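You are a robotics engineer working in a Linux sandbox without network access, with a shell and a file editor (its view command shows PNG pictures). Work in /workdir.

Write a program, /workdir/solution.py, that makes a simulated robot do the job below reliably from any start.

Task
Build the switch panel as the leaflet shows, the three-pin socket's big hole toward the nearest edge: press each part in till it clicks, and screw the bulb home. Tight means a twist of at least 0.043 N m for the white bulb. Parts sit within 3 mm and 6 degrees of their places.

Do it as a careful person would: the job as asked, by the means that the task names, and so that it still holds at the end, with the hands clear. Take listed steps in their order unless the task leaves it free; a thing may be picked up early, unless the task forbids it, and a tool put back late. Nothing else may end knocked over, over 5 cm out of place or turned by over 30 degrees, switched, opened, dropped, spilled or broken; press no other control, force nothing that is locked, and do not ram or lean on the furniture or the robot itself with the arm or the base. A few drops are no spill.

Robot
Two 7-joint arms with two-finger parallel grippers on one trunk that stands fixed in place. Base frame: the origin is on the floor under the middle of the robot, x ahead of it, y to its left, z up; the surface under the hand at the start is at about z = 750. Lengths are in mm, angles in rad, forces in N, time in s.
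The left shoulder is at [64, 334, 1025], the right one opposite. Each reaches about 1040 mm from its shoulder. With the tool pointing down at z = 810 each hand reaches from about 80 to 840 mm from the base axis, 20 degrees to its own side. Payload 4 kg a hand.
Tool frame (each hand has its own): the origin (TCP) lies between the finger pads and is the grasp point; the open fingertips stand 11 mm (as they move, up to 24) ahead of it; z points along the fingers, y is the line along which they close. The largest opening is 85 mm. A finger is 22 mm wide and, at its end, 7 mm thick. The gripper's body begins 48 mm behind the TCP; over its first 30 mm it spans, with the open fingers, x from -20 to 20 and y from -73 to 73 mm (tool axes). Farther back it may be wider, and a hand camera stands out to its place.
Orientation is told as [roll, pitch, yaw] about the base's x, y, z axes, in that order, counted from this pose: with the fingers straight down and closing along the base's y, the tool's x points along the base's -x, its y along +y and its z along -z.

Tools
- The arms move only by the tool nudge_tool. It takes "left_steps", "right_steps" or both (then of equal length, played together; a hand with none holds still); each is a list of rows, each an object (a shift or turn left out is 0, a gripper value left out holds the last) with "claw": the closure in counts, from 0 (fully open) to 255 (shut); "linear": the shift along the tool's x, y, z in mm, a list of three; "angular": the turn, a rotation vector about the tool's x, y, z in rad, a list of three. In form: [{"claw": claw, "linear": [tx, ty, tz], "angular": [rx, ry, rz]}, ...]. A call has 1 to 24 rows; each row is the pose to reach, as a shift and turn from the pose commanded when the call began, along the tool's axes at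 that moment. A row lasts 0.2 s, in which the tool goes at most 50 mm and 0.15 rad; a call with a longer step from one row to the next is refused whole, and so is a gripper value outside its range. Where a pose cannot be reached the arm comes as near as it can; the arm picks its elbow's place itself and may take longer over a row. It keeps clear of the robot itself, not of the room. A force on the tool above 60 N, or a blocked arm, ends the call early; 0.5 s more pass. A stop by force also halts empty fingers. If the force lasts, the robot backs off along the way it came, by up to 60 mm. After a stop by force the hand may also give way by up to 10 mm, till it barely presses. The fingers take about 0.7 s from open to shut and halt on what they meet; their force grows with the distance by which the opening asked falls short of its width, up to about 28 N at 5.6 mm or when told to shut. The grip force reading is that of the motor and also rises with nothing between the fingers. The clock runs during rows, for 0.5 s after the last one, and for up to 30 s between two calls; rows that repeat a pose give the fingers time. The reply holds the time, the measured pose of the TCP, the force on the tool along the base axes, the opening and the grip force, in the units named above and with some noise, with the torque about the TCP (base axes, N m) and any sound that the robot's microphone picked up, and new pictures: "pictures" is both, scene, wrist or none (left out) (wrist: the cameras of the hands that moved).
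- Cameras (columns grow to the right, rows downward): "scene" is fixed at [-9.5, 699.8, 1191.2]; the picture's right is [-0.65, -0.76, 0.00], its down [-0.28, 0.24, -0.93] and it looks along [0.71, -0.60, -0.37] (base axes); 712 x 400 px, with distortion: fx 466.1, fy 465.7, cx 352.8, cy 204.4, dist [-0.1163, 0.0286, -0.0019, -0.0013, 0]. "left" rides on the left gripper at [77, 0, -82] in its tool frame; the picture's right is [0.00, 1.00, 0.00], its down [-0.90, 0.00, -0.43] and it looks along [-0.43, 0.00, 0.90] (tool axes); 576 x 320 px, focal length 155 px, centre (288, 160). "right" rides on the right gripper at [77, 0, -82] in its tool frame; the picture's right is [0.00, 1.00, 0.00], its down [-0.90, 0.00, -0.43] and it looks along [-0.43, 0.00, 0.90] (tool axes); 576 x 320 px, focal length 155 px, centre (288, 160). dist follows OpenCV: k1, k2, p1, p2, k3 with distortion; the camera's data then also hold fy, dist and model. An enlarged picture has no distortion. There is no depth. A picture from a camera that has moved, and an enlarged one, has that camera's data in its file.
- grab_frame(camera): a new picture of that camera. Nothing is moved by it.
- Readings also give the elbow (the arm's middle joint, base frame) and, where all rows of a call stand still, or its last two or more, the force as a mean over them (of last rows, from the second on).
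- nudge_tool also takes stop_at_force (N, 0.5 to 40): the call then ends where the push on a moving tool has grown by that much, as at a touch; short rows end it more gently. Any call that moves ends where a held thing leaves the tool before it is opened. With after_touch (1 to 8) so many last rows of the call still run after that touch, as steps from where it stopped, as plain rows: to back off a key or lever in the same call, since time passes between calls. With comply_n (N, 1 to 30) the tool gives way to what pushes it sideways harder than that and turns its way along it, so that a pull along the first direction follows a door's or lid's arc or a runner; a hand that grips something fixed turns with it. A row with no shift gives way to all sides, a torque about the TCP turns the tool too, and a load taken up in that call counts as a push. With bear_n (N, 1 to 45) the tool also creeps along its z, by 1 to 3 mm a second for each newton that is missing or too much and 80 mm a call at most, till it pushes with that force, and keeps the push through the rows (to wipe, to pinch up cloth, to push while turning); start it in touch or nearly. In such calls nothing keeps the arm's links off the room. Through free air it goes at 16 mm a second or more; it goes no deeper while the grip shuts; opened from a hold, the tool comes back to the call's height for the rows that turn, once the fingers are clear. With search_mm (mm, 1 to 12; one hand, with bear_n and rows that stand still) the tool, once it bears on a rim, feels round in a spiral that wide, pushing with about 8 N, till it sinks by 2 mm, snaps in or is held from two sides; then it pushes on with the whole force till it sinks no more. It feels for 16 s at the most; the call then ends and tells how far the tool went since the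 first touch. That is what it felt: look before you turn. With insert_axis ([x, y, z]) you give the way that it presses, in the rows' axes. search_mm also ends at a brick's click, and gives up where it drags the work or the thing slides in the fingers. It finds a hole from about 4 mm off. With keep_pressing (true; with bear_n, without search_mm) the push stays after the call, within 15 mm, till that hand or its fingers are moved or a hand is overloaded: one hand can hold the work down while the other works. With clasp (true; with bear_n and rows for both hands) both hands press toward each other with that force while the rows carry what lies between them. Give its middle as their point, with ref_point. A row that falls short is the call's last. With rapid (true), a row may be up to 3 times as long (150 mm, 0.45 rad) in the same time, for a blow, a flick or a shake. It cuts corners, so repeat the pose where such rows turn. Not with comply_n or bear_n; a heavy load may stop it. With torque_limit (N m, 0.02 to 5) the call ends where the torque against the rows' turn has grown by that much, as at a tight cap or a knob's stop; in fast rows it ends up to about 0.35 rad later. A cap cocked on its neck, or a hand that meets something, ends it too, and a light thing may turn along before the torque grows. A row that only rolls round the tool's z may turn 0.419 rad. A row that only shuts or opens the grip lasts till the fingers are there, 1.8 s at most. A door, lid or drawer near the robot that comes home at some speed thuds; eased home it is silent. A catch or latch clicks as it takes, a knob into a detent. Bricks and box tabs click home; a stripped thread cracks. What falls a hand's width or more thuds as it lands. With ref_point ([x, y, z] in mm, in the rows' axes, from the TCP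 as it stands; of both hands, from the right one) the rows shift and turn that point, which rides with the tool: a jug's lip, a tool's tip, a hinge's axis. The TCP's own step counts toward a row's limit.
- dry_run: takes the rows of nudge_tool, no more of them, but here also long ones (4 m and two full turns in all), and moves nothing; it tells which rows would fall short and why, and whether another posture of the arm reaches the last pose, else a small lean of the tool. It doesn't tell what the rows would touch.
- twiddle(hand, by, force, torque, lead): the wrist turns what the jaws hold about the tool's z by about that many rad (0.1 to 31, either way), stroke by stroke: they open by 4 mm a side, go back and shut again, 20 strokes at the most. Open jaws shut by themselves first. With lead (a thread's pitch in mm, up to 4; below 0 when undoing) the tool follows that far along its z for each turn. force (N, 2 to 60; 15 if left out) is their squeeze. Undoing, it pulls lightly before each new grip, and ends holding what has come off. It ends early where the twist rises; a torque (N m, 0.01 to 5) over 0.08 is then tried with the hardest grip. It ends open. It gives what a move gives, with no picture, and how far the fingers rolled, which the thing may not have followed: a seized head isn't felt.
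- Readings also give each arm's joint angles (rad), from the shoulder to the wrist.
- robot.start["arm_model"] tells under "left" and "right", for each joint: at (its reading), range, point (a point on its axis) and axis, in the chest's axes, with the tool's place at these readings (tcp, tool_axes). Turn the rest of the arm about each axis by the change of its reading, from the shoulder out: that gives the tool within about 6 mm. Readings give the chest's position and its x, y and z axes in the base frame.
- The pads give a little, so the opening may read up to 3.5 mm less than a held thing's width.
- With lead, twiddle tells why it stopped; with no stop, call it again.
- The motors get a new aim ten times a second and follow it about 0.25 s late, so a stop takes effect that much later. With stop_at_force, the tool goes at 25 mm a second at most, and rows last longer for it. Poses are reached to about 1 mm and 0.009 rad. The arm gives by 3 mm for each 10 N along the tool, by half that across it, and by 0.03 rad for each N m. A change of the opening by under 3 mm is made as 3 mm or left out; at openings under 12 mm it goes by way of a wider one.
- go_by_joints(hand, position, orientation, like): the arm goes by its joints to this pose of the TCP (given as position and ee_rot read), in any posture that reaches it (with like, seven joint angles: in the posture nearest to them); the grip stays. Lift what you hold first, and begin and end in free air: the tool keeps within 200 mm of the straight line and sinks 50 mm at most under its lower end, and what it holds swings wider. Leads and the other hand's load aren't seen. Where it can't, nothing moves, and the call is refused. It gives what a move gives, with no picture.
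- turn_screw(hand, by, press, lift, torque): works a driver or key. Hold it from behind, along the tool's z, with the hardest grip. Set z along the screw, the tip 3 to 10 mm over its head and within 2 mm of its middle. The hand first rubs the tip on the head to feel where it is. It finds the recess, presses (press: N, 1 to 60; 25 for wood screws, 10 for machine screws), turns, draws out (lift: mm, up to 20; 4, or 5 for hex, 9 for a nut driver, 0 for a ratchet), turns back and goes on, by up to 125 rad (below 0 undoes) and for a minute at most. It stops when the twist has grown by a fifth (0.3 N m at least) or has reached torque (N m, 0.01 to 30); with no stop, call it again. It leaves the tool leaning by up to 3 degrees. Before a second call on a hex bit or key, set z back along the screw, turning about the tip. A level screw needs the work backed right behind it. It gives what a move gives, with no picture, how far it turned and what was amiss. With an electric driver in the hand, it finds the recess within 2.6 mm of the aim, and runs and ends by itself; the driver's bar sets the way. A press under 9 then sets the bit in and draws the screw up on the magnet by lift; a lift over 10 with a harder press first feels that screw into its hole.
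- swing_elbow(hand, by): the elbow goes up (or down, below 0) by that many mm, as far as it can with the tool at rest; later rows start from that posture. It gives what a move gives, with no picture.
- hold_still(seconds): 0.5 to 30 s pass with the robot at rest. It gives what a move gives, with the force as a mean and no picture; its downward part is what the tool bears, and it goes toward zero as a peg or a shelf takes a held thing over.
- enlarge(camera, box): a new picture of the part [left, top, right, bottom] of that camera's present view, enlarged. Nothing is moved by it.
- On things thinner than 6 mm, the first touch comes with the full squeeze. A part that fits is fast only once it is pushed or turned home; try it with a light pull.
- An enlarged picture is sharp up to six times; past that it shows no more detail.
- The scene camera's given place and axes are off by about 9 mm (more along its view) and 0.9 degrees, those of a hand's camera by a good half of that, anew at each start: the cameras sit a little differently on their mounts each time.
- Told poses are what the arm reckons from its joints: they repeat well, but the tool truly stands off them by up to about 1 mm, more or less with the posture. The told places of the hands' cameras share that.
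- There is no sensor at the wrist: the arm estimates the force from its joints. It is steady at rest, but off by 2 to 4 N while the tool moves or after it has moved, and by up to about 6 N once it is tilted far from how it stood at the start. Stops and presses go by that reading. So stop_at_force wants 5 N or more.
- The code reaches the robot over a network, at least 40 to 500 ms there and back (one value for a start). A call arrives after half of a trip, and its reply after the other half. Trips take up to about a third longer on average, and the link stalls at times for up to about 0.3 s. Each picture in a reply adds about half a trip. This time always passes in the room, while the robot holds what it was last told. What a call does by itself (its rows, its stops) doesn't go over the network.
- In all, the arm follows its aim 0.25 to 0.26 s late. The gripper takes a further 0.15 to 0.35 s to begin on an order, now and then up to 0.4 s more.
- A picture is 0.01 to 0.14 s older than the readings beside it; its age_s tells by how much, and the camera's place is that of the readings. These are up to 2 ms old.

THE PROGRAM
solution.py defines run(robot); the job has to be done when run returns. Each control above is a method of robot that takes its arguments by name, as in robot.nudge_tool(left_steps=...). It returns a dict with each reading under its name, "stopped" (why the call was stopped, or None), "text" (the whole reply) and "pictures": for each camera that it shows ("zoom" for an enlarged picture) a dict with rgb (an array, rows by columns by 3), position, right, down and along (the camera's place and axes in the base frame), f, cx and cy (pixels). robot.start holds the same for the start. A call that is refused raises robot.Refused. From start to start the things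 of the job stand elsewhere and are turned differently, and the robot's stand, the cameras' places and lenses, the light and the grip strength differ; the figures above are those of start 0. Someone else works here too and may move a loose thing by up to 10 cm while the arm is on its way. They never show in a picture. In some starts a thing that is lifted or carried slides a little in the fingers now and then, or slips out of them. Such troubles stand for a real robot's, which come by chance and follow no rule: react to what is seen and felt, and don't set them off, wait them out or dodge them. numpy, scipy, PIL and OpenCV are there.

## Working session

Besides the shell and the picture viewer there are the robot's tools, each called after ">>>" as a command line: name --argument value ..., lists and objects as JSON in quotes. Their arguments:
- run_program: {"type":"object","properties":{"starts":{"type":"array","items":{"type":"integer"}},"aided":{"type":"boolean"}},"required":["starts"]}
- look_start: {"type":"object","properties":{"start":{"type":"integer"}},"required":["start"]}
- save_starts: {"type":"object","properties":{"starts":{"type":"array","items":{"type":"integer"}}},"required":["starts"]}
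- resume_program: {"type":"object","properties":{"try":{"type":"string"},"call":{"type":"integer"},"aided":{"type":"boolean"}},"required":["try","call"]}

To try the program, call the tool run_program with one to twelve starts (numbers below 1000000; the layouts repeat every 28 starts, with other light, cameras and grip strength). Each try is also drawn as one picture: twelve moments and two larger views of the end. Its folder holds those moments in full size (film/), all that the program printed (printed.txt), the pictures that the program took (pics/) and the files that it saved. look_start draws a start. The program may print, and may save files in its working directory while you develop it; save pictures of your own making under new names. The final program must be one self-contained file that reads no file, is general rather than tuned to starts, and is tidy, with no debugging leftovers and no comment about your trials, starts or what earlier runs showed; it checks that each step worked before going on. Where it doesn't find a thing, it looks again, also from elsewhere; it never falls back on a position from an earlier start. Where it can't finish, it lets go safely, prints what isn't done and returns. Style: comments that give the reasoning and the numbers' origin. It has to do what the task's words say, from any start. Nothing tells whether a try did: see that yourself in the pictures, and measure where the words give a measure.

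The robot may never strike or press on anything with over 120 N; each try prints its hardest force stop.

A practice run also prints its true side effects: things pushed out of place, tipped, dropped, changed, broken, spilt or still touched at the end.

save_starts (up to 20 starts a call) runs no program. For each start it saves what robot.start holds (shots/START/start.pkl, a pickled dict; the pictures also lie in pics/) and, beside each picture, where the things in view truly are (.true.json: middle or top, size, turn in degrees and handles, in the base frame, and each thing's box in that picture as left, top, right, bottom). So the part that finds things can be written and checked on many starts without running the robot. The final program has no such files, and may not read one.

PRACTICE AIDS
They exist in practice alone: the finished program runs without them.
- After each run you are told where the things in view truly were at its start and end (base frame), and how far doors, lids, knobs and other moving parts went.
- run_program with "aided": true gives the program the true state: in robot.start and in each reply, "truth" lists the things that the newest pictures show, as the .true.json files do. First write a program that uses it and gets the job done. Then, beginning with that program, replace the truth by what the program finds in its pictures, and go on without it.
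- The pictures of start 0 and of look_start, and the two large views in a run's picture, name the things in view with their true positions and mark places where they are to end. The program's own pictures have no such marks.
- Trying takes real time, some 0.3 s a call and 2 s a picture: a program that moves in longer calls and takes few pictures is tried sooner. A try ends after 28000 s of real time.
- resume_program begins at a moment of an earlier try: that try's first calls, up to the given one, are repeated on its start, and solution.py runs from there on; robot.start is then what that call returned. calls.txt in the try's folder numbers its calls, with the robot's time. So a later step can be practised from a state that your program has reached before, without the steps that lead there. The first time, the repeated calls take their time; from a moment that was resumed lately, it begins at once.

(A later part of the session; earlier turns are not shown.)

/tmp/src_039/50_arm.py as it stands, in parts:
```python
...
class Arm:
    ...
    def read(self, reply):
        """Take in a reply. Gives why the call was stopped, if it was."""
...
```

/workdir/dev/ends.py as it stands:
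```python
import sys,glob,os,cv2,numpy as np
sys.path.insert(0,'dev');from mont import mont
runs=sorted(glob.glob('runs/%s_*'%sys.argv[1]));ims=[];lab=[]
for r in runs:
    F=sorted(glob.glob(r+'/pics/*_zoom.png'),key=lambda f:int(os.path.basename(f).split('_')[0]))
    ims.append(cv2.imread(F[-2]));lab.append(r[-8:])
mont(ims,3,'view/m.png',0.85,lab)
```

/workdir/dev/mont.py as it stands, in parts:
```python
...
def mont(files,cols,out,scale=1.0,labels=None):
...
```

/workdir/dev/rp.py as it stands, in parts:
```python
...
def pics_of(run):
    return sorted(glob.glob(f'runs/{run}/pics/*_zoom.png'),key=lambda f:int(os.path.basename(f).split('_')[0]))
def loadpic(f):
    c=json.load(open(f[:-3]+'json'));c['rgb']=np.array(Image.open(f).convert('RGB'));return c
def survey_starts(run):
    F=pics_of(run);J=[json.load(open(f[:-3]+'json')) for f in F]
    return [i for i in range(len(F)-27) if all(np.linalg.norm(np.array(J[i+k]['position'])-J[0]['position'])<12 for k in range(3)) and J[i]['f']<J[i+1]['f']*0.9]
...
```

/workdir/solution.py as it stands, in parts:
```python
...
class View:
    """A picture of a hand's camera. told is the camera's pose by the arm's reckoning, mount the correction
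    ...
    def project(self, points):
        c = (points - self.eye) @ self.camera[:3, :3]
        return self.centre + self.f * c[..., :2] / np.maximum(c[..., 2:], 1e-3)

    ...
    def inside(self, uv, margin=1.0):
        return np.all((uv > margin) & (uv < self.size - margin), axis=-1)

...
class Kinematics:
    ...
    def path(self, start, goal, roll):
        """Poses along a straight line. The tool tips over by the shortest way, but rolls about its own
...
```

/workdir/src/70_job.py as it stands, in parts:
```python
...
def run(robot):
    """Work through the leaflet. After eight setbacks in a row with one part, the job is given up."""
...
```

>>> run_program --starts '[187,188,189,191,192,193,195,174,175,176,177,178]'

```text
start 187: the program ran to its end; ended at 1348 s after 576 calls; force stops 0; side effects: none; picture: runs/041_start187/film.png
truly, at the start (base frame, mm): switch panel box middle [484.0, -16.0, 777.0], turned 74.0 degrees; white switch middle [717.0, -44.0, 762.0], turned 40.0 degrees; white switch middle [694.0, 309.0, 762.0], turned -153.0 degrees; white switch middle [659.0, 422.0, 762.0], turned 79.0 degrees; white switch middle [885.0, 284.0, 762.0], turned 142.0 degrees; white switch middle [682.0, 127.0, 762.0], turned -78.0 degrees; white switch middle [517.0, 325.0, 762.0], turned -47.0 degrees; porcelain fuse middle [683.0, 36.0, 762.0], turned -141.0 degrees; porcelain fuse middle [537.0, 223.0, 762.0], turned 152.0 degrees; porcelain fuse middle [784.0, 150.0, 762.0], turned -147.0 degrees; red indicator middle [821.0, -350.0, 762.0], turned -32.0 degrees; two-pin socket middle [409.0, -379.0, 762.0], turned 13.0 degrees; three-pin socket middle [636.0, -337.0, 762.0], turned 38.0 degrees; fan regulator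 middle [690.0, -152.0, 767.0], turned -154.0 degrees; batten holder middle [929.0, -410.0, 772.0], turned 23.0 degrees; blue knob middle [521.0, -272.0, 758.0], turned 140.0 degrees
truly, at the end (base frame, mm): switch panel box middle [484.0, -16.0, 777.0], turned 74.0 degrees; white switch middle [544.0, 25.0, 791.0], turned 74.0 degrees; white switch middle [489.0, -168.0, 791.0], turned 74.0 degrees; white switch middle [511.0, -91.0, 791.0], turned 74.0 degrees; white switch middle [500.0, -129.0, 791.0], turned 75.0 degrees; white switch middle [522.0, -52.0, 791.0], turned 74.0 degrees; white switch middle [533.0, -14.0, 791.0], turned 74.0 degrees; porcelain fuse middle [415.0, -105.0, 811.0], turned 74.0 degrees; porcelain fuse middle [404.0, -145.0, 811.0], turned 74.0 degrees; porcelain fuse middle [427.0, -64.0, 811.0], turned 75.0 degrees; red indicator middle [554.0, 63.0, 790.0], turned -106.0 degrees; two-pin socket middle [566.0, 107.0, 788.0], turned 74.0 degrees; three-pin socket middle [441.0, -14.0, 788.0], turned 74.0 degrees; fan regulator middle [458.0, 46.0, 793.0], turned -106.0 degrees; batten holder middle [478.0, 117.0, 802.0], turned 164.0 degrees; blue knob middle [458.0, 46.0, 809.0], turned -146.0 degrees
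Looking again: the bulb isn't where it was seen
The panel is built.

start 188: the program ran to its end; ended at 1163 s after 558 calls; force stops 0; side effects: none; picture: runs/041_start188/film.png
truly, at the start (base frame, mm): switch panel box middle [648.0, 10.0, 777.0], turned -90.0 degrees; white switch middle [689.0, 426.0, 762.0], turned -150.0 degrees; white switch middle [413.0, 346.0, 762.0], turned -70.0 degrees; white switch middle [558.0, 323.0, 762.0], turned -16.0 degrees; white switch middle [485.0, 250.0, 762.0], turned 170.0 degrees; white switch middle [751.0, 270.0, 762.0], turned 145.0 degrees; white switch middle [582.0, 239.0, 762.0], turned 77.0 degrees; porcelain fuse middle [389.0, 176.0, 762.0], turned 97.0 degrees; porcelain fuse middle [660.0, 311.0, 762.0], turned -168.0 degrees; porcelain fuse middle [488.0, 429.0, 762.0], turned -122.0 degrees; red indicator middle [782.0, -22.0, 762.0], turned -17.0 degrees; two-pin socket middle [444.0, -150.0, 762.0], turned 96.0 degrees; three-pin socket middle [916.0, -278.0, 762.0], turned -35.0 degrees; fan regulator middle [482.0, 45.0, 767.0], turned -105.0 degrees; batten holder middle [595.0, -273.0, 772.0], turned -15.0 degrees; blue knob middle [480.0, -202.0, 758.0], turned -70.0 degrees
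truly, at the end (base frame, mm): switch panel box middle [648.0, 10.0, 777.0], turned -90.0 degrees; white switch middle [602.0, -45.0, 791.0], turned 90.0 degrees; white switch middle [601.0, 155.0, 791.0], turned 90.0 degrees; white switch middle [602.0, 35.0, 791.0], turned -90.0 degrees; white switch middle [602.0, -5.0, 791.0], turned 90.0 degrees; white switch middle [602.0, 115.0, 791.0], turned -90.0 degrees; white switch middle [602.0, 75.0, 791.0], turned -90.0 degrees; porcelain fuse middle [689.0, 114.0, 811.0], turned -90.0 degrees; porcelain fuse middle [689.0, 72.0, 811.0], turned 90.0 degrees; porcelain fuse middle [689.0, 156.0, 811.0], turned -89.0 degrees; red indicator middle [602.0, -85.0, 791.0], turned 90.0 degrees; two-pin socket middle [602.0, -130.0, 788.0], turned -90.0 degrees; three-pin socket middle [690.0, 20.0, 788.0], turned -90.0 degrees; fan regulator middle [690.0, -42.0, 794.0], turned -90.0 degrees; batten holder middle [690.0, -116.0, 802.0], turned -89.0 degrees; blue knob middle [690.0, -42.0, 809.0], turned -160.0 degrees
The panel is built.

start 189: the program ran to its end; ended at 1424 s after 710 calls; force stops 0; side effects: none; picture: runs/041_start189/film.png
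truly, at the start (base frame, mm): switch panel box middle [598.0, 10.0, 777.0], turned -90.0 degrees; white switch middle [416.0, -52.0, 762.0], turned -34.0 degrees; white switch middle [735.0, 104.0, 762.0], turned -30.0 degrees; white switch middle [604.0, 332.0, 762.0], turned -112.0 degrees; white switch middle [703.0, 386.0, 762.0], turned 65.0 degrees; white switch middle [550.0, 251.0, 762.0], turned -30.0 degrees; white switch middle [641.0, 257.0, 762.0], turned 32.0 degrees; porcelain fuse middle [717.0, 251.0, 762.0], turned -178.0 degrees; porcelain fuse middle [404.0, 161.0, 762.0], turned -124.0 degrees; porcelain fuse middle [319.0, 256.0, 762.0], turned -81.0 degrees; red indicator middle [732.0, -113.0, 762.0], turned 19.0 degrees; two-pin socket middle [561.0, -378.0, 762.0], turned 99.0 degrees; three-pin socket middle [863.0, -261.0, 762.0], turned 146.0 degrees; fan regulator middle [482.0, -379.0, 767.0], turned -105.0 degrees; batten holder middle [316.0, -241.0, 772.0], turned 42.0 degrees; blue knob middle [518.0, -293.0, 758.0], turned -10.0 degrees
truly, at the end (base frame, mm): switch panel box middle [597.0, 11.0, 777.0], turned -90.0 degrees; white switch middle [551.0, 76.0, 791.0], turned -90.0 degrees; white switch middle [551.0, 116.0, 791.0], turned -90.0 degrees; white switch middle [551.0, -4.0, 791.0], turned 90.0 degrees; white switch middle [551.0, 156.0, 791.0], turned 90.0 degrees; white switch middle [551.0, 36.0, 791.0], turned -90.0 degrees; white switch middle [552.0, -44.0, 791.0], turned 90.0 degrees; porcelain fuse middle [639.0, 73.0, 811.0], turned 91.0 degrees; porcelain fuse middle [638.0, 115.0, 811.0], turned 90.0 degrees; porcelain fuse middle [638.0, 157.0, 811.0], turned 90.0 degrees; red indicator middle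 [552.0, -84.0, 791.0], turned -89.0 degrees; two-pin socket middle [552.0, -129.0, 788.0], turned -90.0 degrees; three-pin socket middle [639.0, 21.0, 788.0], turned -90.0 degrees; fan regulator middle [639.0, -41.0, 794.0], turned 90.0 degrees; batten holder middle [640.0, -115.0, 802.0], turned -91.0 degrees; blue knob middle [639.0, -41.0, 809.0], turned -101.0 degrees
Looking again: the three-pin socket isn't in the fingers
Looking again: the green plug isn't where it was seen
Looking again: the green plug isn't where it was seen
The panel is built.

start 191: the program ran to its end; ended at 1702 s after 873 calls; force stops 0; side effects: none; picture: runs/041_start191/film.png
truly, at the start (base frame, mm): switch panel box middle [598.0, 60.0, 777.0], turned -90.0 degrees; white switch middle [377.0, 158.0, 762.0], turned 5.0 degrees; white switch middle [399.0, 360.0, 762.0], turned 160.0 degrees; white switch middle [745.0, 373.0, 762.0], turned 3.0 degrees; white switch middle [743.0, -9.0, 762.0], turned 146.0 degrees; white switch middle [486.0, 505.0, 762.0], turned 106.0 degrees; white switch middle [445.0, 116.0, 762.0], turned 176.0 degrees; porcelain fuse middle [732.0, 134.0, 762.0], turned 20.0 degrees; porcelain fuse middle [616.0, 303.0, 762.0], turned -66.0 degrees; porcelain fuse middle [554.0, 400.0, 762.0], turned -100.0 degrees; red indicator middle [624.0, -168.0, 762.0], turned 17.0 degrees; two-pin socket middle [463.0, -184.0, 762.0], turned -119.0 degrees; three-pin socket middle [502.0, -362.0, 762.0], turned 116.0 degrees; fan regulator middle [446.0, 2.0, 767.0], turned -71.0 degrees; batten holder middle [614.0, -367.0, 772.0], turned -173.0 degrees; blue knob middle [533.0, -288.0, 758.0], turned 106.0 degrees
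truly, at the end (base frame, mm): switch panel box middle [598.0, 60.0, 777.0], turned -90.0 degrees; white switch middle [552.0, 125.0, 791.0], turned -90.0 degrees; white switch middle [552.0, 45.0, 791.0], turned 91.0 degrees; white switch middle [552.0, 85.0, 791.0], turned -91.0 degrees; white switch middle [552.0, 165.0, 791.0], turned -90.0 degrees; white switch middle [552.0, 205.0, 791.0], turned 90.0 degrees; white switch middle [553.0, 5.0, 791.0], turned 90.0 degrees; porcelain fuse middle [640.0, 122.0, 811.0], turned 90.0 degrees; porcelain fuse middle [640.0, 164.0, 811.0], turned -90.0 degrees; porcelain fuse middle [640.0, 206.0, 811.0], turned 90.0 degrees; red indicator middle [553.0, -35.0, 790.0], turned -90.0 degrees; two-pin socket middle [552.0, -80.0, 788.0], turned 90.0 degrees; three-pin socket middle [640.0, 70.0, 788.0], turned -90.0 degrees; fan regulator middle [640.0, 8.0, 794.0], turned 89.0 degrees; batten holder middle [640.0, -66.0, 802.0], turned 0.0 degrees; blue knob middle [640.0, 8.0, 809.0], turned 16.0 degrees
Looking again: the fuse doesn't come up
Looking again: the fan regulator doesn't come up
Looking again: the white switch isn't in the fingers
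Looking again: the green plug isn't where it was seen
Looking again: the green plug isn't where it was seen
Looking again: the green plug isn't where it was seen
The panel is built.

start 192: the program ran to its end; ended at 1339 s after 588 calls; force stops 0; side effects: none; picture: runs/041_start192/film.png
truly, at the start (base frame, mm): switch panel box middle [648.0, -40.0, 777.0], turned -90.0 degrees; white switch middle [684.0, 193.0, 762.0], turned -178.0 degrees; white switch middle [479.0, -7.0, 762.0], turned -82.0 degrees; white switch middle [856.0, 258.0, 762.0], turned -7.0 degrees; white switch middle [638.0, 182.0, 762.0], turned -6.0 degrees; white switch middle [486.0, 158.0, 762.0], turned 167.0 degrees; white switch middle [715.0, 322.0, 762.0], turned 145.0 degrees; porcelain fuse middle [753.0, 190.0, 762.0], turned -36.0 degrees; porcelain fuse middle [416.0, 357.0, 762.0], turned 53.0 degrees; porcelain fuse middle [606.0, 383.0, 762.0], turned 138.0 degrees; red indicator middle [573.0, -440.0, 762.0], turned 115.0 degrees; two-pin socket middle [436.0, -153.0, 762.0], turned -35.0 degrees; three-pin socket middle [501.0, -303.0, 762.0], turned -74.0 degrees; fan regulator middle [833.0, -373.0, 767.0], turned 71.0 degrees; batten holder middle [652.0, -279.0, 772.0], turned -92.0 degrees; blue knob middle [714.0, -468.0, 758.0], turned -68.0 degrees
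truly, at the end (base frame, mm): switch panel box middle [647.0, -40.0, 777.0], turned -90.0 degrees; white switch middle [602.0, 26.0, 791.0], turned -91.0 degrees; white switch middle [601.0, -54.0, 791.0], turned 90.0 degrees; white switch middle [602.0, 66.0, 791.0], turned -90.0 degrees; white switch middle [602.0, -14.0, 791.0], turned -91.0 degrees; white switch middle [602.0, 106.0, 791.0], turned 90.0 degrees; white switch middle [601.0, -94.0, 791.0], turned 90.0 degrees; porcelain fuse middle [689.0, 22.0, 811.0], turned 90.0 degrees; porcelain fuse middle [690.0, 65.0, 811.0], turned 90.0 degrees; porcelain fuse middle [690.0, 106.0, 811.0], turned 90.0 degrees; red indicator middle [601.0, -134.0, 790.0], turned -90.0 degrees; two-pin socket middle [600.0, -179.0, 788.0], turned 90.0 degrees; three-pin socket middle [689.0, -30.0, 788.0], turned -90.0 degrees; fan regulator middle [689.0, -92.0, 794.0], turned 90.0 degrees; batten holder middle [689.0, -166.0, 802.0], turned 90.0 degrees; blue knob middle [689.0, -92.0, 809.0], turned -159.0 degrees
The panel is built.

start 193: the program ran to its end; ended at 1251 s after 539 calls; force stops 0; side effects: none; picture: runs/041_start193/film.png
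truly, at the start (base frame, mm): switch panel box middle [557.0, 94.0, 777.0], turned -18.0 degrees; white switch middle [527.0, 316.0, 762.0], turned -90.0 degrees; white switch middle [695.0, 461.0, 762.0], turned -115.0 degrees; white switch middle [433.0, 430.0, 762.0], turned -15.0 degrees; white switch middle [682.0, 309.0, 762.0], turned 162.0 degrees; white switch middle [830.0, 493.0, 762.0], turned -19.0 degrees; white switch middle [499.0, 514.0, 762.0], turned 25.0 degrees; porcelain fuse middle [850.0, 331.0, 762.0], turned -73.0 degrees; porcelain fuse middle [674.0, 378.0, 762.0], turned 85.0 degrees; porcelain fuse middle [377.0, 291.0, 762.0], turned 2.0 degrees; red indicator middle [607.0, -97.0, 764.0], turned -75.0 degrees; two-pin socket middle [533.0, -202.0, 762.0], turned 15.0 degrees; three-pin socket middle [464.0, -104.0, 762.0], turned -135.0 degrees; fan regulator middle [443.0, -244.0, 767.0], turned -105.0 degrees; batten holder middle [832.0, -294.0, 772.0], turned -8.0 degrees; blue knob middle [634.0, -184.0, 758.0], turned 43.0 degrees
truly, at the end (base frame, mm): switch panel box middle [557.0, 93.0, 777.0], turned -18.0 degrees; white switch middle [443.0, 81.0, 791.0], turned -18.0 degrees; white switch middle [557.0, 45.0, 791.0], turned 162.0 degrees; white switch middle [519.0, 57.0, 791.0], turned 162.0 degrees; white switch middle [596.0, 33.0, 791.0], turned 162.0 degrees; white switch middle [405.0, 93.0, 791.0], turned -18.0 degrees; white switch middle [481.0, 69.0, 791.0], turned -17.0 degrees; porcelain fuse middle [511.0, 152.0, 811.0], turned 163.0 degrees; porcelain fuse middle [431.0, 177.0, 811.0], turned -17.0 degrees; porcelain fuse middle [471.0, 164.0, 811.0], turned 162.0 degrees; red indicator middle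 [634.0, 21.0, 790.0], turned 163.0 degrees; two-pin socket middle [676.0, 7.0, 788.0], turned 162.0 degrees; three-pin socket middle [560.0, 136.0, 788.0], turned -18.0 degrees; fan regulator middle [619.0, 117.0, 794.0], turned 162.0 degrees; batten holder middle [690.0, 95.0, 802.0], turned -19.0 degrees; blue knob middle [619.0, 117.0, 809.0], turned -34.0 degrees
The panel is built.

start 195: the program ran to its end; ended at 1179 s after 566 calls; force stops 0; side effects: none; picture: runs/041_start195/film.png
truly, at the start (base frame, mm): switch panel box middle [461.0, -7.0, 777.0], turned 19.0 degrees; white switch middle [650.0, 199.0, 762.0], turned -12.0 degrees; white switch middle [711.0, 155.0, 762.0], turned 152.0 degrees; white switch middle [787.0, 249.0, 762.0], turned -109.0 degrees; white switch middle [728.0, 39.0, 762.0], turned 1.0 degrees; white switch middle [543.0, 265.0, 762.0], turned 27.0 degrees; white switch middle [522.0, 349.0, 762.0], turned 75.0 degrees; porcelain fuse middle [443.0, 256.0, 762.0], turned -122.0 degrees; porcelain fuse middle [675.0, 335.0, 762.0], turned 163.0 degrees; porcelain fuse middle [565.0, 176.0, 762.0], turned 112.0 degrees; red indicator middle [451.0, -213.0, 762.0], turned 5.0 degrees; two-pin socket middle [587.0, -474.0, 762.0], turned 109.0 degrees; three-pin socket middle [297.0, -212.0, 762.0], turned 33.0 degrees; fan regulator middle [494.0, -319.0, 767.0], turned 130.0 degrees; batten holder middle [713.0, -464.0, 772.0], turned -43.0 degrees; blue knob middle [500.0, -202.0, 758.0], turned -84.0 degrees
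truly, at the end (base frame, mm): switch panel box middle [460.0, -6.0, 777.0], turned 19.0 degrees; white switch middle [375.0, -83.0, 791.0], turned 19.0 degrees; white switch middle [451.0, -58.0, 791.0], turned 18.0 degrees; white switch middle [489.0, -45.0, 791.0], turned -161.0 degrees; white switch middle [337.0, -95.0, 791.0], turned 18.0 degrees; white switch middle [527.0, -32.0, 791.0], turned -161.0 degrees; white switch middle [413.0, -70.0, 791.0], turned 18.0 degrees; porcelain fuse middle [388.0, 14.0, 811.0], turned 19.0 degrees; porcelain fuse middle [348.0, 1.0, 811.0], turned 18.0 degrees; porcelain fuse middle [308.0, -12.0, 811.0], turned 19.0 degrees; red indicator middle [565.0, -20.0, 790.0], turned -162.0 degrees; two-pin socket middle [607.0, -5.0, 788.0], turned -161.0 degrees; three-pin socket middle [437.0, 31.0, 788.0], turned 19.0 degrees; fan regulator middle [496.0, 51.0, 794.0], turned 19.0 degrees; batten holder middle [566.0, 74.0, 802.0], turned -72.0 degrees; blue knob middle [496.0, 51.0, 809.0], turned -66.0 degrees
Looking again: the left arm was stopped on its way: stopped in row 5 (left hand): the held thing left the tool; the commanded pose is now the measured one
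The panel is built.

start 174: the program ran to its end; ended at 1129 s after 589 calls; force stops 0; side effects: none; picture: runs/041_start174/film.png
truly, at the start (base frame, mm): switch panel box middle [588.0, 51.0, 777.0], turned -91.0 degrees; white switch middle [393.0, 94.0, 762.0], turned -171.0 degrees; white switch middle [671.0, 366.0, 762.0], turned 177.0 degrees; white switch middle [439.0, 181.0, 762.0], turned 76.0 degrees; white switch middle [741.0, -11.0, 762.0], turned 1.0 degrees; white switch middle [730.0, 183.0, 762.0], turned -153.0 degrees; white switch middle [556.0, 460.0, 762.0], turned -102.0 degrees; porcelain fuse middle [704.0, 282.0, 762.0], turned 155.0 degrees; porcelain fuse middle [603.0, 362.0, 762.0], turned 77.0 degrees; porcelain fuse middle [557.0, 280.0, 762.0], turned 93.0 degrees; red indicator middle [751.0, -302.0, 762.0], turned 153.0 degrees; two-pin socket middle [753.0, -99.0, 762.0], turned 47.0 degrees; three-pin socket middle [416.0, -320.0, 762.0], turned 4.0 degrees; fan regulator middle [578.0, -188.0, 767.0], turned 74.0 degrees; batten holder middle [675.0, -383.0, 772.0], turned -153.0 degrees; blue knob middle [461.0, 91.0, 758.0], turned 104.0 degrees
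truly, at the end (base frame, mm): switch panel box middle [588.0, 51.0, 777.0], turned -91.0 degrees; white switch middle [544.0, 197.0, 791.0], turned 89.0 degrees; white switch middle [543.0, 117.0, 791.0], turned -91.0 degrees; white switch middle [543.0, 157.0, 791.0], turned -91.0 degrees; white switch middle [542.0, 37.0, 791.0], turned -90.0 degrees; white switch middle [542.0, 77.0, 791.0], turned -91.0 degrees; white switch middle [541.0, -3.0, 791.0], turned 89.0 degrees; porcelain fuse middle [631.0, 155.0, 811.0], turned 89.0 degrees; porcelain fuse middle [630.0, 113.0, 811.0], turned 90.0 degrees; porcelain fuse middle [632.0, 197.0, 811.0], turned 89.0 degrees; red indicator middle [541.0, -43.0, 791.0], turned -90.0 degrees; two-pin socket middle [540.0, -88.0, 788.0], turned -91.0 degrees; three-pin socket middle [630.0, 61.0, 788.0], turned -91.0 degrees; fan regulator middle [629.0, -1.0, 794.0], turned -91.0 degrees; batten holder middle [628.0, -75.0, 802.0], turned -1.0 degrees; blue knob middle [629.0, -1.0, 809.0], turned 12.0 degrees
Looking again: the white switch isn't where it was seen
The panel is built.

start 175: the program ran to its end; ended at 1314 s after 593 calls; force stops 0; side effects: none; picture: runs/041_start175/film.png
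truly, at the start (base frame, mm): switch panel box middle [443.0, -24.0, 777.0], turned 84.0 degrees; white switch middle [626.0, 274.0, 762.0], turned 116.0 degrees; white switch middle [599.0, 207.0, 762.0], turned -98.0 degrees; white switch middle [539.0, 291.0, 762.0], turned -32.0 degrees; white switch middle [667.0, 140.0, 762.0], turned 8.0 degrees; white switch middle [636.0, 41.0, 762.0], turned -122.0 degrees; white switch middle [472.0, 283.0, 762.0], turned -177.0 degrees; porcelain fuse middle [703.0, 365.0, 762.0], turned -54.0 degrees; porcelain fuse middle [731.0, 253.0, 762.0], turned -19.0 degrees; porcelain fuse middle [728.0, 29.0, 762.0], turned 17.0 degrees; red indicator middle [624.0, -350.0, 762.0], turned -174.0 degrees; two-pin socket middle [636.0, -142.0, 762.0], turned 22.0 degrees; three-pin socket middle [553.0, -391.0, 762.0], turned 176.0 degrees; fan regulator middle [518.0, -469.0, 767.0], turned 86.0 degrees; batten holder middle [379.0, -375.0, 772.0], turned 153.0 degrees; blue knob middle [551.0, -251.0, 758.0], turned -132.0 degrees
truly, at the end (base frame, mm): switch panel box middle [441.0, -22.0, 777.0], turned 83.0 degrees; white switch middle [489.0, -12.0, 791.0], turned 83.0 degrees; white switch middle [480.0, -92.0, 791.0], turned 84.0 degrees; white switch middle [475.0, -131.0, 791.0], turned 84.0 degrees; white switch middle [471.0, -171.0, 791.0], turned -96.0 degrees; white switch middle [493.0, 28.0, 791.0], turned 83.0 degrees; white switch middle [484.0, -52.0, 791.0], turned 83.0 degrees; porcelain fuse middle [392.0, -79.0, 811.0], turned 84.0 degrees; porcelain fuse middle [387.0, -121.0, 811.0], turned 83.0 degrees; porcelain fuse middle [383.0, -162.0, 811.0], turned 84.0 degrees; red indicator middle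 [498.0, 67.0, 790.0], turned -97.0 degrees; two-pin socket middle [502.0, 112.0, 788.0], turned 83.0 degrees; three-pin socket middle [398.0, -27.0, 788.0], turned 83.0 degrees; fan regulator middle [405.0, 35.0, 794.0], turned -97.0 degrees; batten holder middle [413.0, 108.0, 802.0], turned 83.0 degrees; blue knob middle [405.0, 35.0, 809.0], turned -47.0 degrees
Looking again: the fuse isn't where it was seen
The panel is built.

start 176: the program ran to its end; ended at 1272 s after 575 calls; force stops 0; side effects: none; picture: runs/041_start176/film.png
truly, at the start (base frame, mm): switch panel box middle [578.0, -49.0, 777.0], turned -88.0 degrees; white switch middle [399.0, 158.0, 762.0], turned 104.0 degrees; white switch middle [535.0, 353.0, 762.0], turned -114.0 degrees; white switch middle [460.0, 328.0, 762.0], turned 12.0 degrees; white switch middle [782.0, 239.0, 762.0], turned 38.0 degrees; white switch middle [702.0, 286.0, 762.0], turned -90.0 degrees; white switch middle [774.0, 319.0, 762.0], turned -169.0 degrees; porcelain fuse middle [580.0, 233.0, 762.0], turned 42.0 degrees; porcelain fuse middle [701.0, 211.0, 762.0], turned -85.0 degrees; porcelain fuse middle [846.0, 271.0, 762.0], turned 2.0 degrees; red indicator middle [543.0, -275.0, 762.0], turned 113.0 degrees; two-pin socket middle [481.0, -384.0, 762.0], turned -168.0 degrees; three-pin socket middle [445.0, -294.0, 762.0], turned 72.0 degrees; fan regulator middle [384.0, 14.0, 767.0], turned -114.0 degrees; batten holder middle [554.0, -359.0, 772.0], turned 109.0 degrees; blue knob middle [763.0, -324.0, 758.0], turned -81.0 degrees
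truly, at the end (base frame, mm): switch panel box middle [579.0, -49.0, 777.0], turned -88.0 degrees; white switch middle [531.0, 15.0, 791.0], turned -88.0 degrees; white switch middle [534.0, -105.0, 791.0], turned 92.0 degrees; white switch middle [530.0, 55.0, 791.0], turned 92.0 degrees; white switch middle [529.0, 95.0, 791.0], turned 92.0 degrees; white switch middle [533.0, -65.0, 791.0], turned 91.0 degrees; white switch middle [532.0, -25.0, 791.0], turned 91.0 degrees; porcelain fuse middle [616.0, 98.0, 811.0], turned 92.0 degrees; porcelain fuse middle [618.0, 56.0, 811.0], turned 92.0 degrees; porcelain fuse middle [619.0, 14.0, 811.0], turned 92.0 degrees; red indicator middle [536.0, -145.0, 791.0], turned -89.0 degrees; two-pin socket middle [536.0, -190.0, 788.0], turned 92.0 degrees; three-pin socket middle [620.0, -38.0, 788.0], turned -89.0 degrees; fan regulator middle [622.0, -100.0, 794.0], turned -89.0 degrees; batten holder middle [624.0, -174.0, 802.0], turned -87.0 degrees; blue knob middle [622.0, -100.0, 809.0], turned -139.0 degrees
Looking again: the fan regulator isn't in the fingers
The panel is built.

start 177: the program ran to its end; ended at 1463 s after 667 calls; force stops 0; side effects: none; picture: runs/041_start177/film.png
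truly, at the start (base frame, mm): switch panel box middle [659.0, 2.0, 777.0], turned -90.0 degrees; white switch middle [430.0, -62.0, 762.0], turned 166.0 degrees; white switch middle [523.0, 67.0, 762.0], turned 9.0 degrees; white switch middle [727.0, 441.0, 762.0], turned -11.0 degrees; white switch middle [491.0, 339.0, 762.0], turned 100.0 degrees; white switch middle [867.0, 324.0, 762.0], turned 91.0 degrees; white switch middle [464.0, 422.0, 762.0], turned -87.0 degrees; porcelain fuse middle [650.0, 305.0, 762.0], turned -45.0 degrees; porcelain fuse middle [517.0, 203.0, 762.0], turned -26.0 degrees; porcelain fuse middle [777.0, 259.0, 762.0], turned 174.0 degrees; red indicator middle [500.0, -25.0, 762.0], turned -80.0 degrees; two-pin socket middle [541.0, -229.0, 762.0], turned 172.0 degrees; three-pin socket middle [630.0, -356.0, 762.0], turned 19.0 degrees; fan regulator middle [426.0, -279.0, 767.0], turned -78.0 degrees; batten holder middle [831.0, -457.0, 772.0], turned -137.0 degrees; blue knob middle [515.0, -155.0, 758.0], turned -2.0 degrees
truly, at the end (base frame, mm): switch panel box middle [656.0, 5.0, 777.0], turned -89.0 degrees; white switch middle [609.0, 69.0, 791.0], turned -89.0 degrees; white switch middle [611.0, -51.0, 791.0], turned 91.0 degrees; white switch middle [609.0, 109.0, 791.0], turned 91.0 degrees; white switch middle [608.0, 149.0, 791.0], turned -89.0 degrees; white switch middle [610.0, 29.0, 791.0], turned 91.0 degrees; white switch middle [611.0, -11.0, 791.0], turned 91.0 degrees; porcelain fuse middle [696.0, 151.0, 811.0], turned 91.0 degrees; porcelain fuse middle [696.0, 110.0, 811.0], turned -89.0 degrees; porcelain fuse middle [697.0, 67.0, 811.0], turned 91.0 degrees; red indicator middle [612.0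, -91.0, 790.0], turned 91.0 degrees; two-pin socket middle [612.0, -136.0, 788.0], turned -89.0 degrees; three-pin socket middle [698.0, 15.0, 788.0], turned -89.0 degrees; fan regulator middle [699.0, -47.0, 794.0], turned -89.0 degrees; batten holder middle [700.0, -121.0, 802.0], turned -179.0 degrees; blue knob middle [699.0, -47.0, 809.0], turned -91.0 degrees
Looking again: the fingers met something over the fuse
Looking again: the left arm was stopped on its way: stopped in row 12 (left hand): the held thing left the tool; the commanded pose is now the measured one
The panel is built.

start 178: the program ran to its end; ended at 1226 s after 543 calls; force stops 0; side effects: none; picture: runs/041_start178/film.png
truly, at the start (base frame, mm): switch panel box middle [643.0, 2.0, 777.0], turned -98.0 degrees; white switch middle [452.0, -76.0, 762.0], turned -53.0 degrees; white switch middle [353.0, 221.0, 762.0], turned -141.0 degrees; white switch middle [472.0, 111.0, 762.0], turned 140.0 degrees; white switch middle [433.0, 365.0, 762.0], turned 125.0 degrees; white switch middle [849.0, 337.0, 762.0], turned -154.0 degrees; white switch middle [460.0, 231.0, 762.0], turned -166.0 degrees; porcelain fuse middle [752.0, 247.0, 762.0], turned -174.0 degrees; porcelain fuse middle [558.0, 269.0, 762.0], turned -119.0 degrees; porcelain fuse middle [574.0, 360.0, 762.0], turned 109.0 degrees; red indicator middle [424.0, -442.0, 762.0], turned 64.0 degrees; two-pin socket middle [656.0, -467.0, 762.0], turned 20.0 degrees; three-pin socket middle [541.0, -291.0, 762.0], turned -21.0 degrees; fan regulator middle [483.0, -170.0, 767.0], turned -175.0 degrees; batten holder middle [558.0, -449.0, 772.0], turned -88.0 degrees; blue knob middle [617.0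, -283.0, 758.0], turned 45.0 degrees
truly, at the end (base frame, mm): switch panel box middle [643.0, 2.0, 777.0], turned -98.0 degrees; white switch middle [606.0, 73.0, 791.0], turned -98.0 degrees; white switch middle [595.0, -7.0, 791.0], turned 82.0 degrees; white switch middle [601.0, 33.0, 791.0], turned -98.0 degrees; white switch middle [617.0, 152.0, 791.0], turned 82.0 degrees; white switch middle [612.0, 112.0, 791.0], turned -98.0 degrees; white switch middle [590.0, -46.0, 791.0], turned 82.0 degrees; porcelain fuse middle [698.0, 99.0, 811.0], turned 82.0 degrees; porcelain fuse middle [704.0, 141.0, 811.0], turned -98.0 degrees; porcelain fuse middle [693.0, 57.0, 811.0], turned 82.0 degrees; red indicator middle [584.0, -86.0, 790.0], turned -98.0 degrees; two-pin socket middle [578.0, -130.0, 788.0], turned -98.0 degrees; three-pin socket middle [686.0, 6.0, 788.0], turned -98.0 degrees; fan regulator middle [677.0, -55.0, 794.0], turned 82.0 degrees; batten holder middle [667.0, -129.0, 802.0], turned 82.0 degrees; blue knob middle [677.0, -55.0, 809.0], turned 113.0 degrees
Looking again: the right arm was stopped on its way: stopped in row 5 (right hand): the held thing left the tool; the commanded pose is now the measured one
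The panel is built.
```

```bash
cd /workdir && python3 dev/ends.py 041 && python3 -c "
import cv2;a=cv2.imread('view/m.png');cv2.imwrite('view/n.png',cv2.resize(a,None,fx=.75,fy=.75,interpolation=cv2.INTER_AREA))" && cat > /tmp/c.py <<'EOF'
exec(open('/workdir/dev/rp.py').read())
ims=[];lab=[]
for run,n in(('041_start189',2),('041_start191',3)):
    F=pics_of(run);S=survey_starts(run);print(run,S,len(F))
    for s in S[-n:]:
        for i in (s-3,s-2,s-1): ims.append(cv2.imread(F[i]));lab.append('%s %d'%(run[-3:],i))
mont(ims,3,'view/m.png',0.7,lab)
EOF
python3 /tmp/c.py
```

```text
041_start189 [0, 45, 133, 162] 208
041_start191 [0, 33, 88, 136, 189, 218, 247] 292
```

View /workdir/view/n.png

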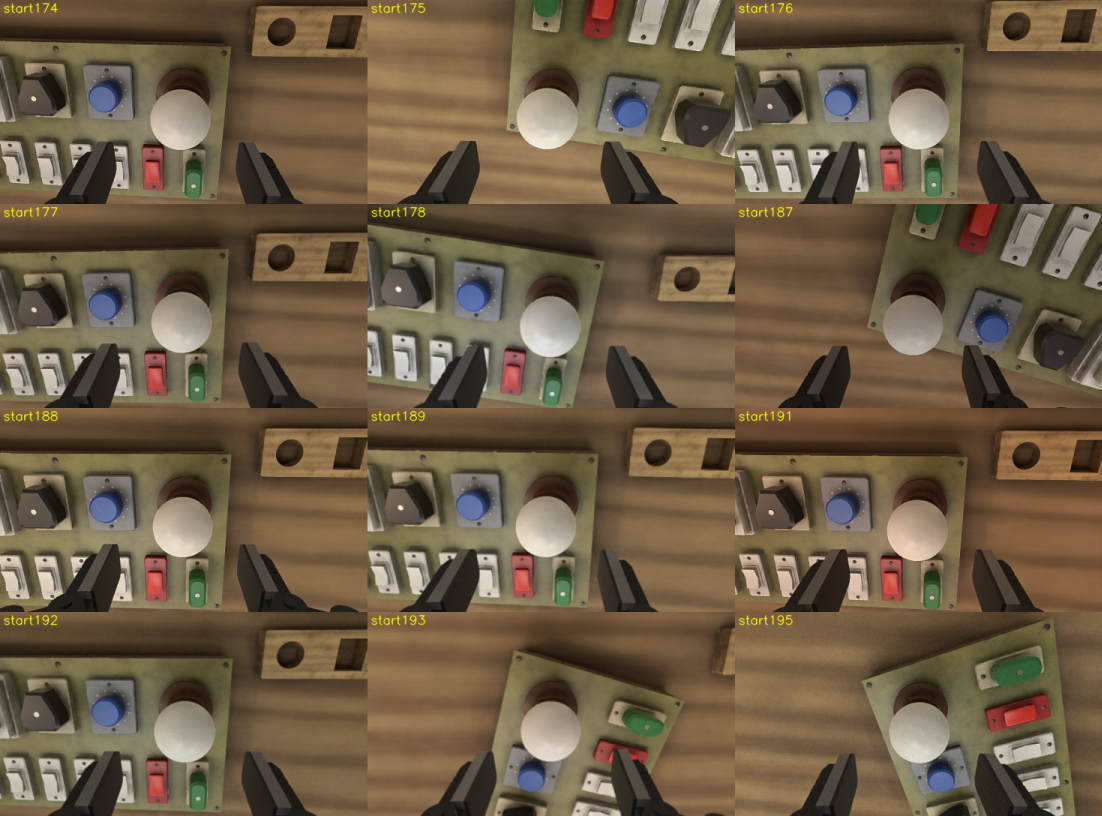

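View /workdir/view/m.png

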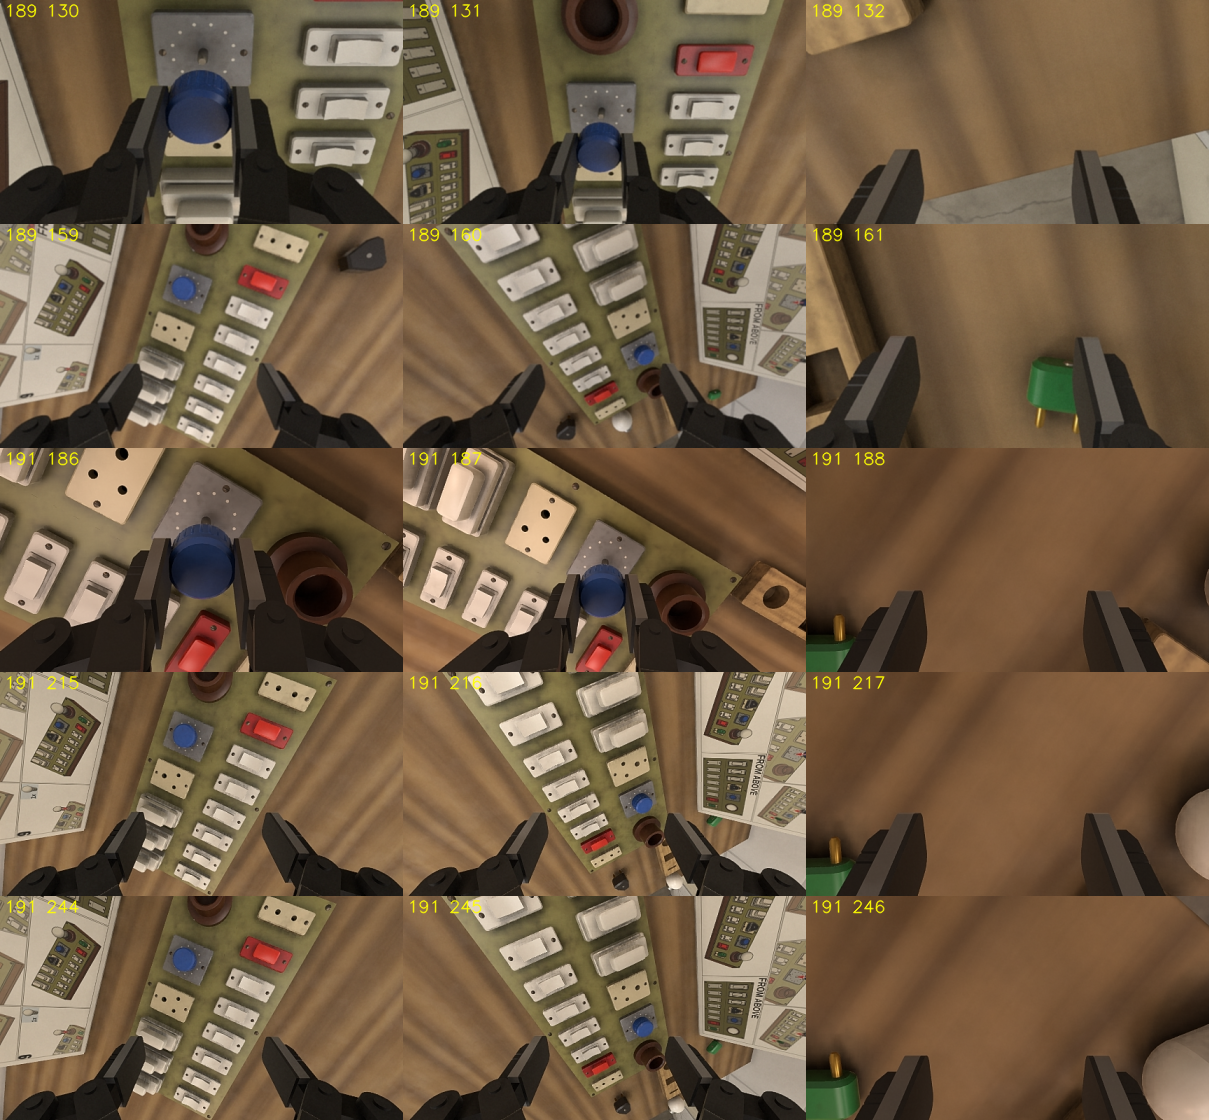

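```bash
cd /workdir && cat > /tmp/c.py <<'EOF'
exec(open('/workdir/dev/rp.py').read())
ims=[];lab=[]
for run,p in(('041_start193',(560,136,805.)),('041_start195',(437,31,805.))):
    F=pics_of(run);n=0
    for f in F[::-1][:10]:
        v=View(loadpic(f),np.ones(3),np.eye(4),np.eye(4),85)
        if v.inside(v.project(np.array([p])),5).all() and n<1: ims.append(cv2.imread(f));lab.append(run[-3:]+' '+os.path.basename(f)+' of '+os.path.basename(F[-1]));n+=1
    g=cv2.imread(sorted(glob.glob(f'runs/{run}/film/*.png'))[-1]);ims.append(cv2.resize(g[140:300,200:488],(576,320),interpolation=cv2.INTER_CUBIC));lab.append(run[-3:]+' end')
mont(ims,2,'view/m.png',0.85,lab)
EOF
python3 /tmp/c.py; cmp solution.py runs/041_start178/solution.py && cmp solution.py runs/040_start154/solution.py && echo "solution.py is the tested file"; cat runs/04[01]_*/printed.txt | sed -E 's/stopped in row [0-9]+ \((left|right) hand\)//; s/the (left|right) arm//; s/the (fuse|white switch|green plug|bulb|fan regulator|three-pin socket)/PART/' | cut -c1-90 | sort | uniq -c
```

```text
solution.py is the tested file
      8 Looking again:  was stopped on its way: : the held thing left the tool; the commanded pose
      2 Looking again: PART doesn't come up
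      4 Looking again: PART isn't in the fingers
      9 Looking again: PART isn't where it was seen
      2 Looking again: the fingers met something over PART
      1 Looking again: there is no room for PART
     24 The panel is built.
```

View /workdir/view/m.png

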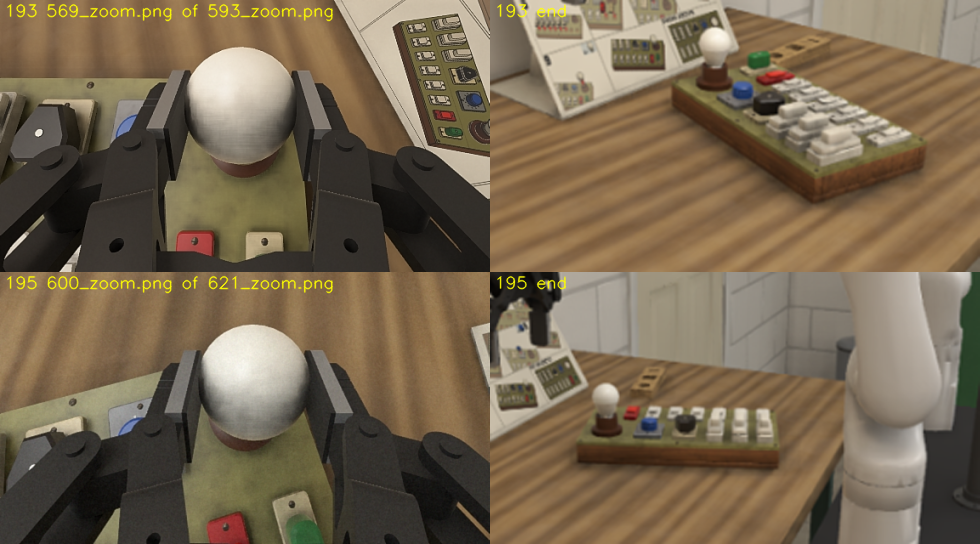

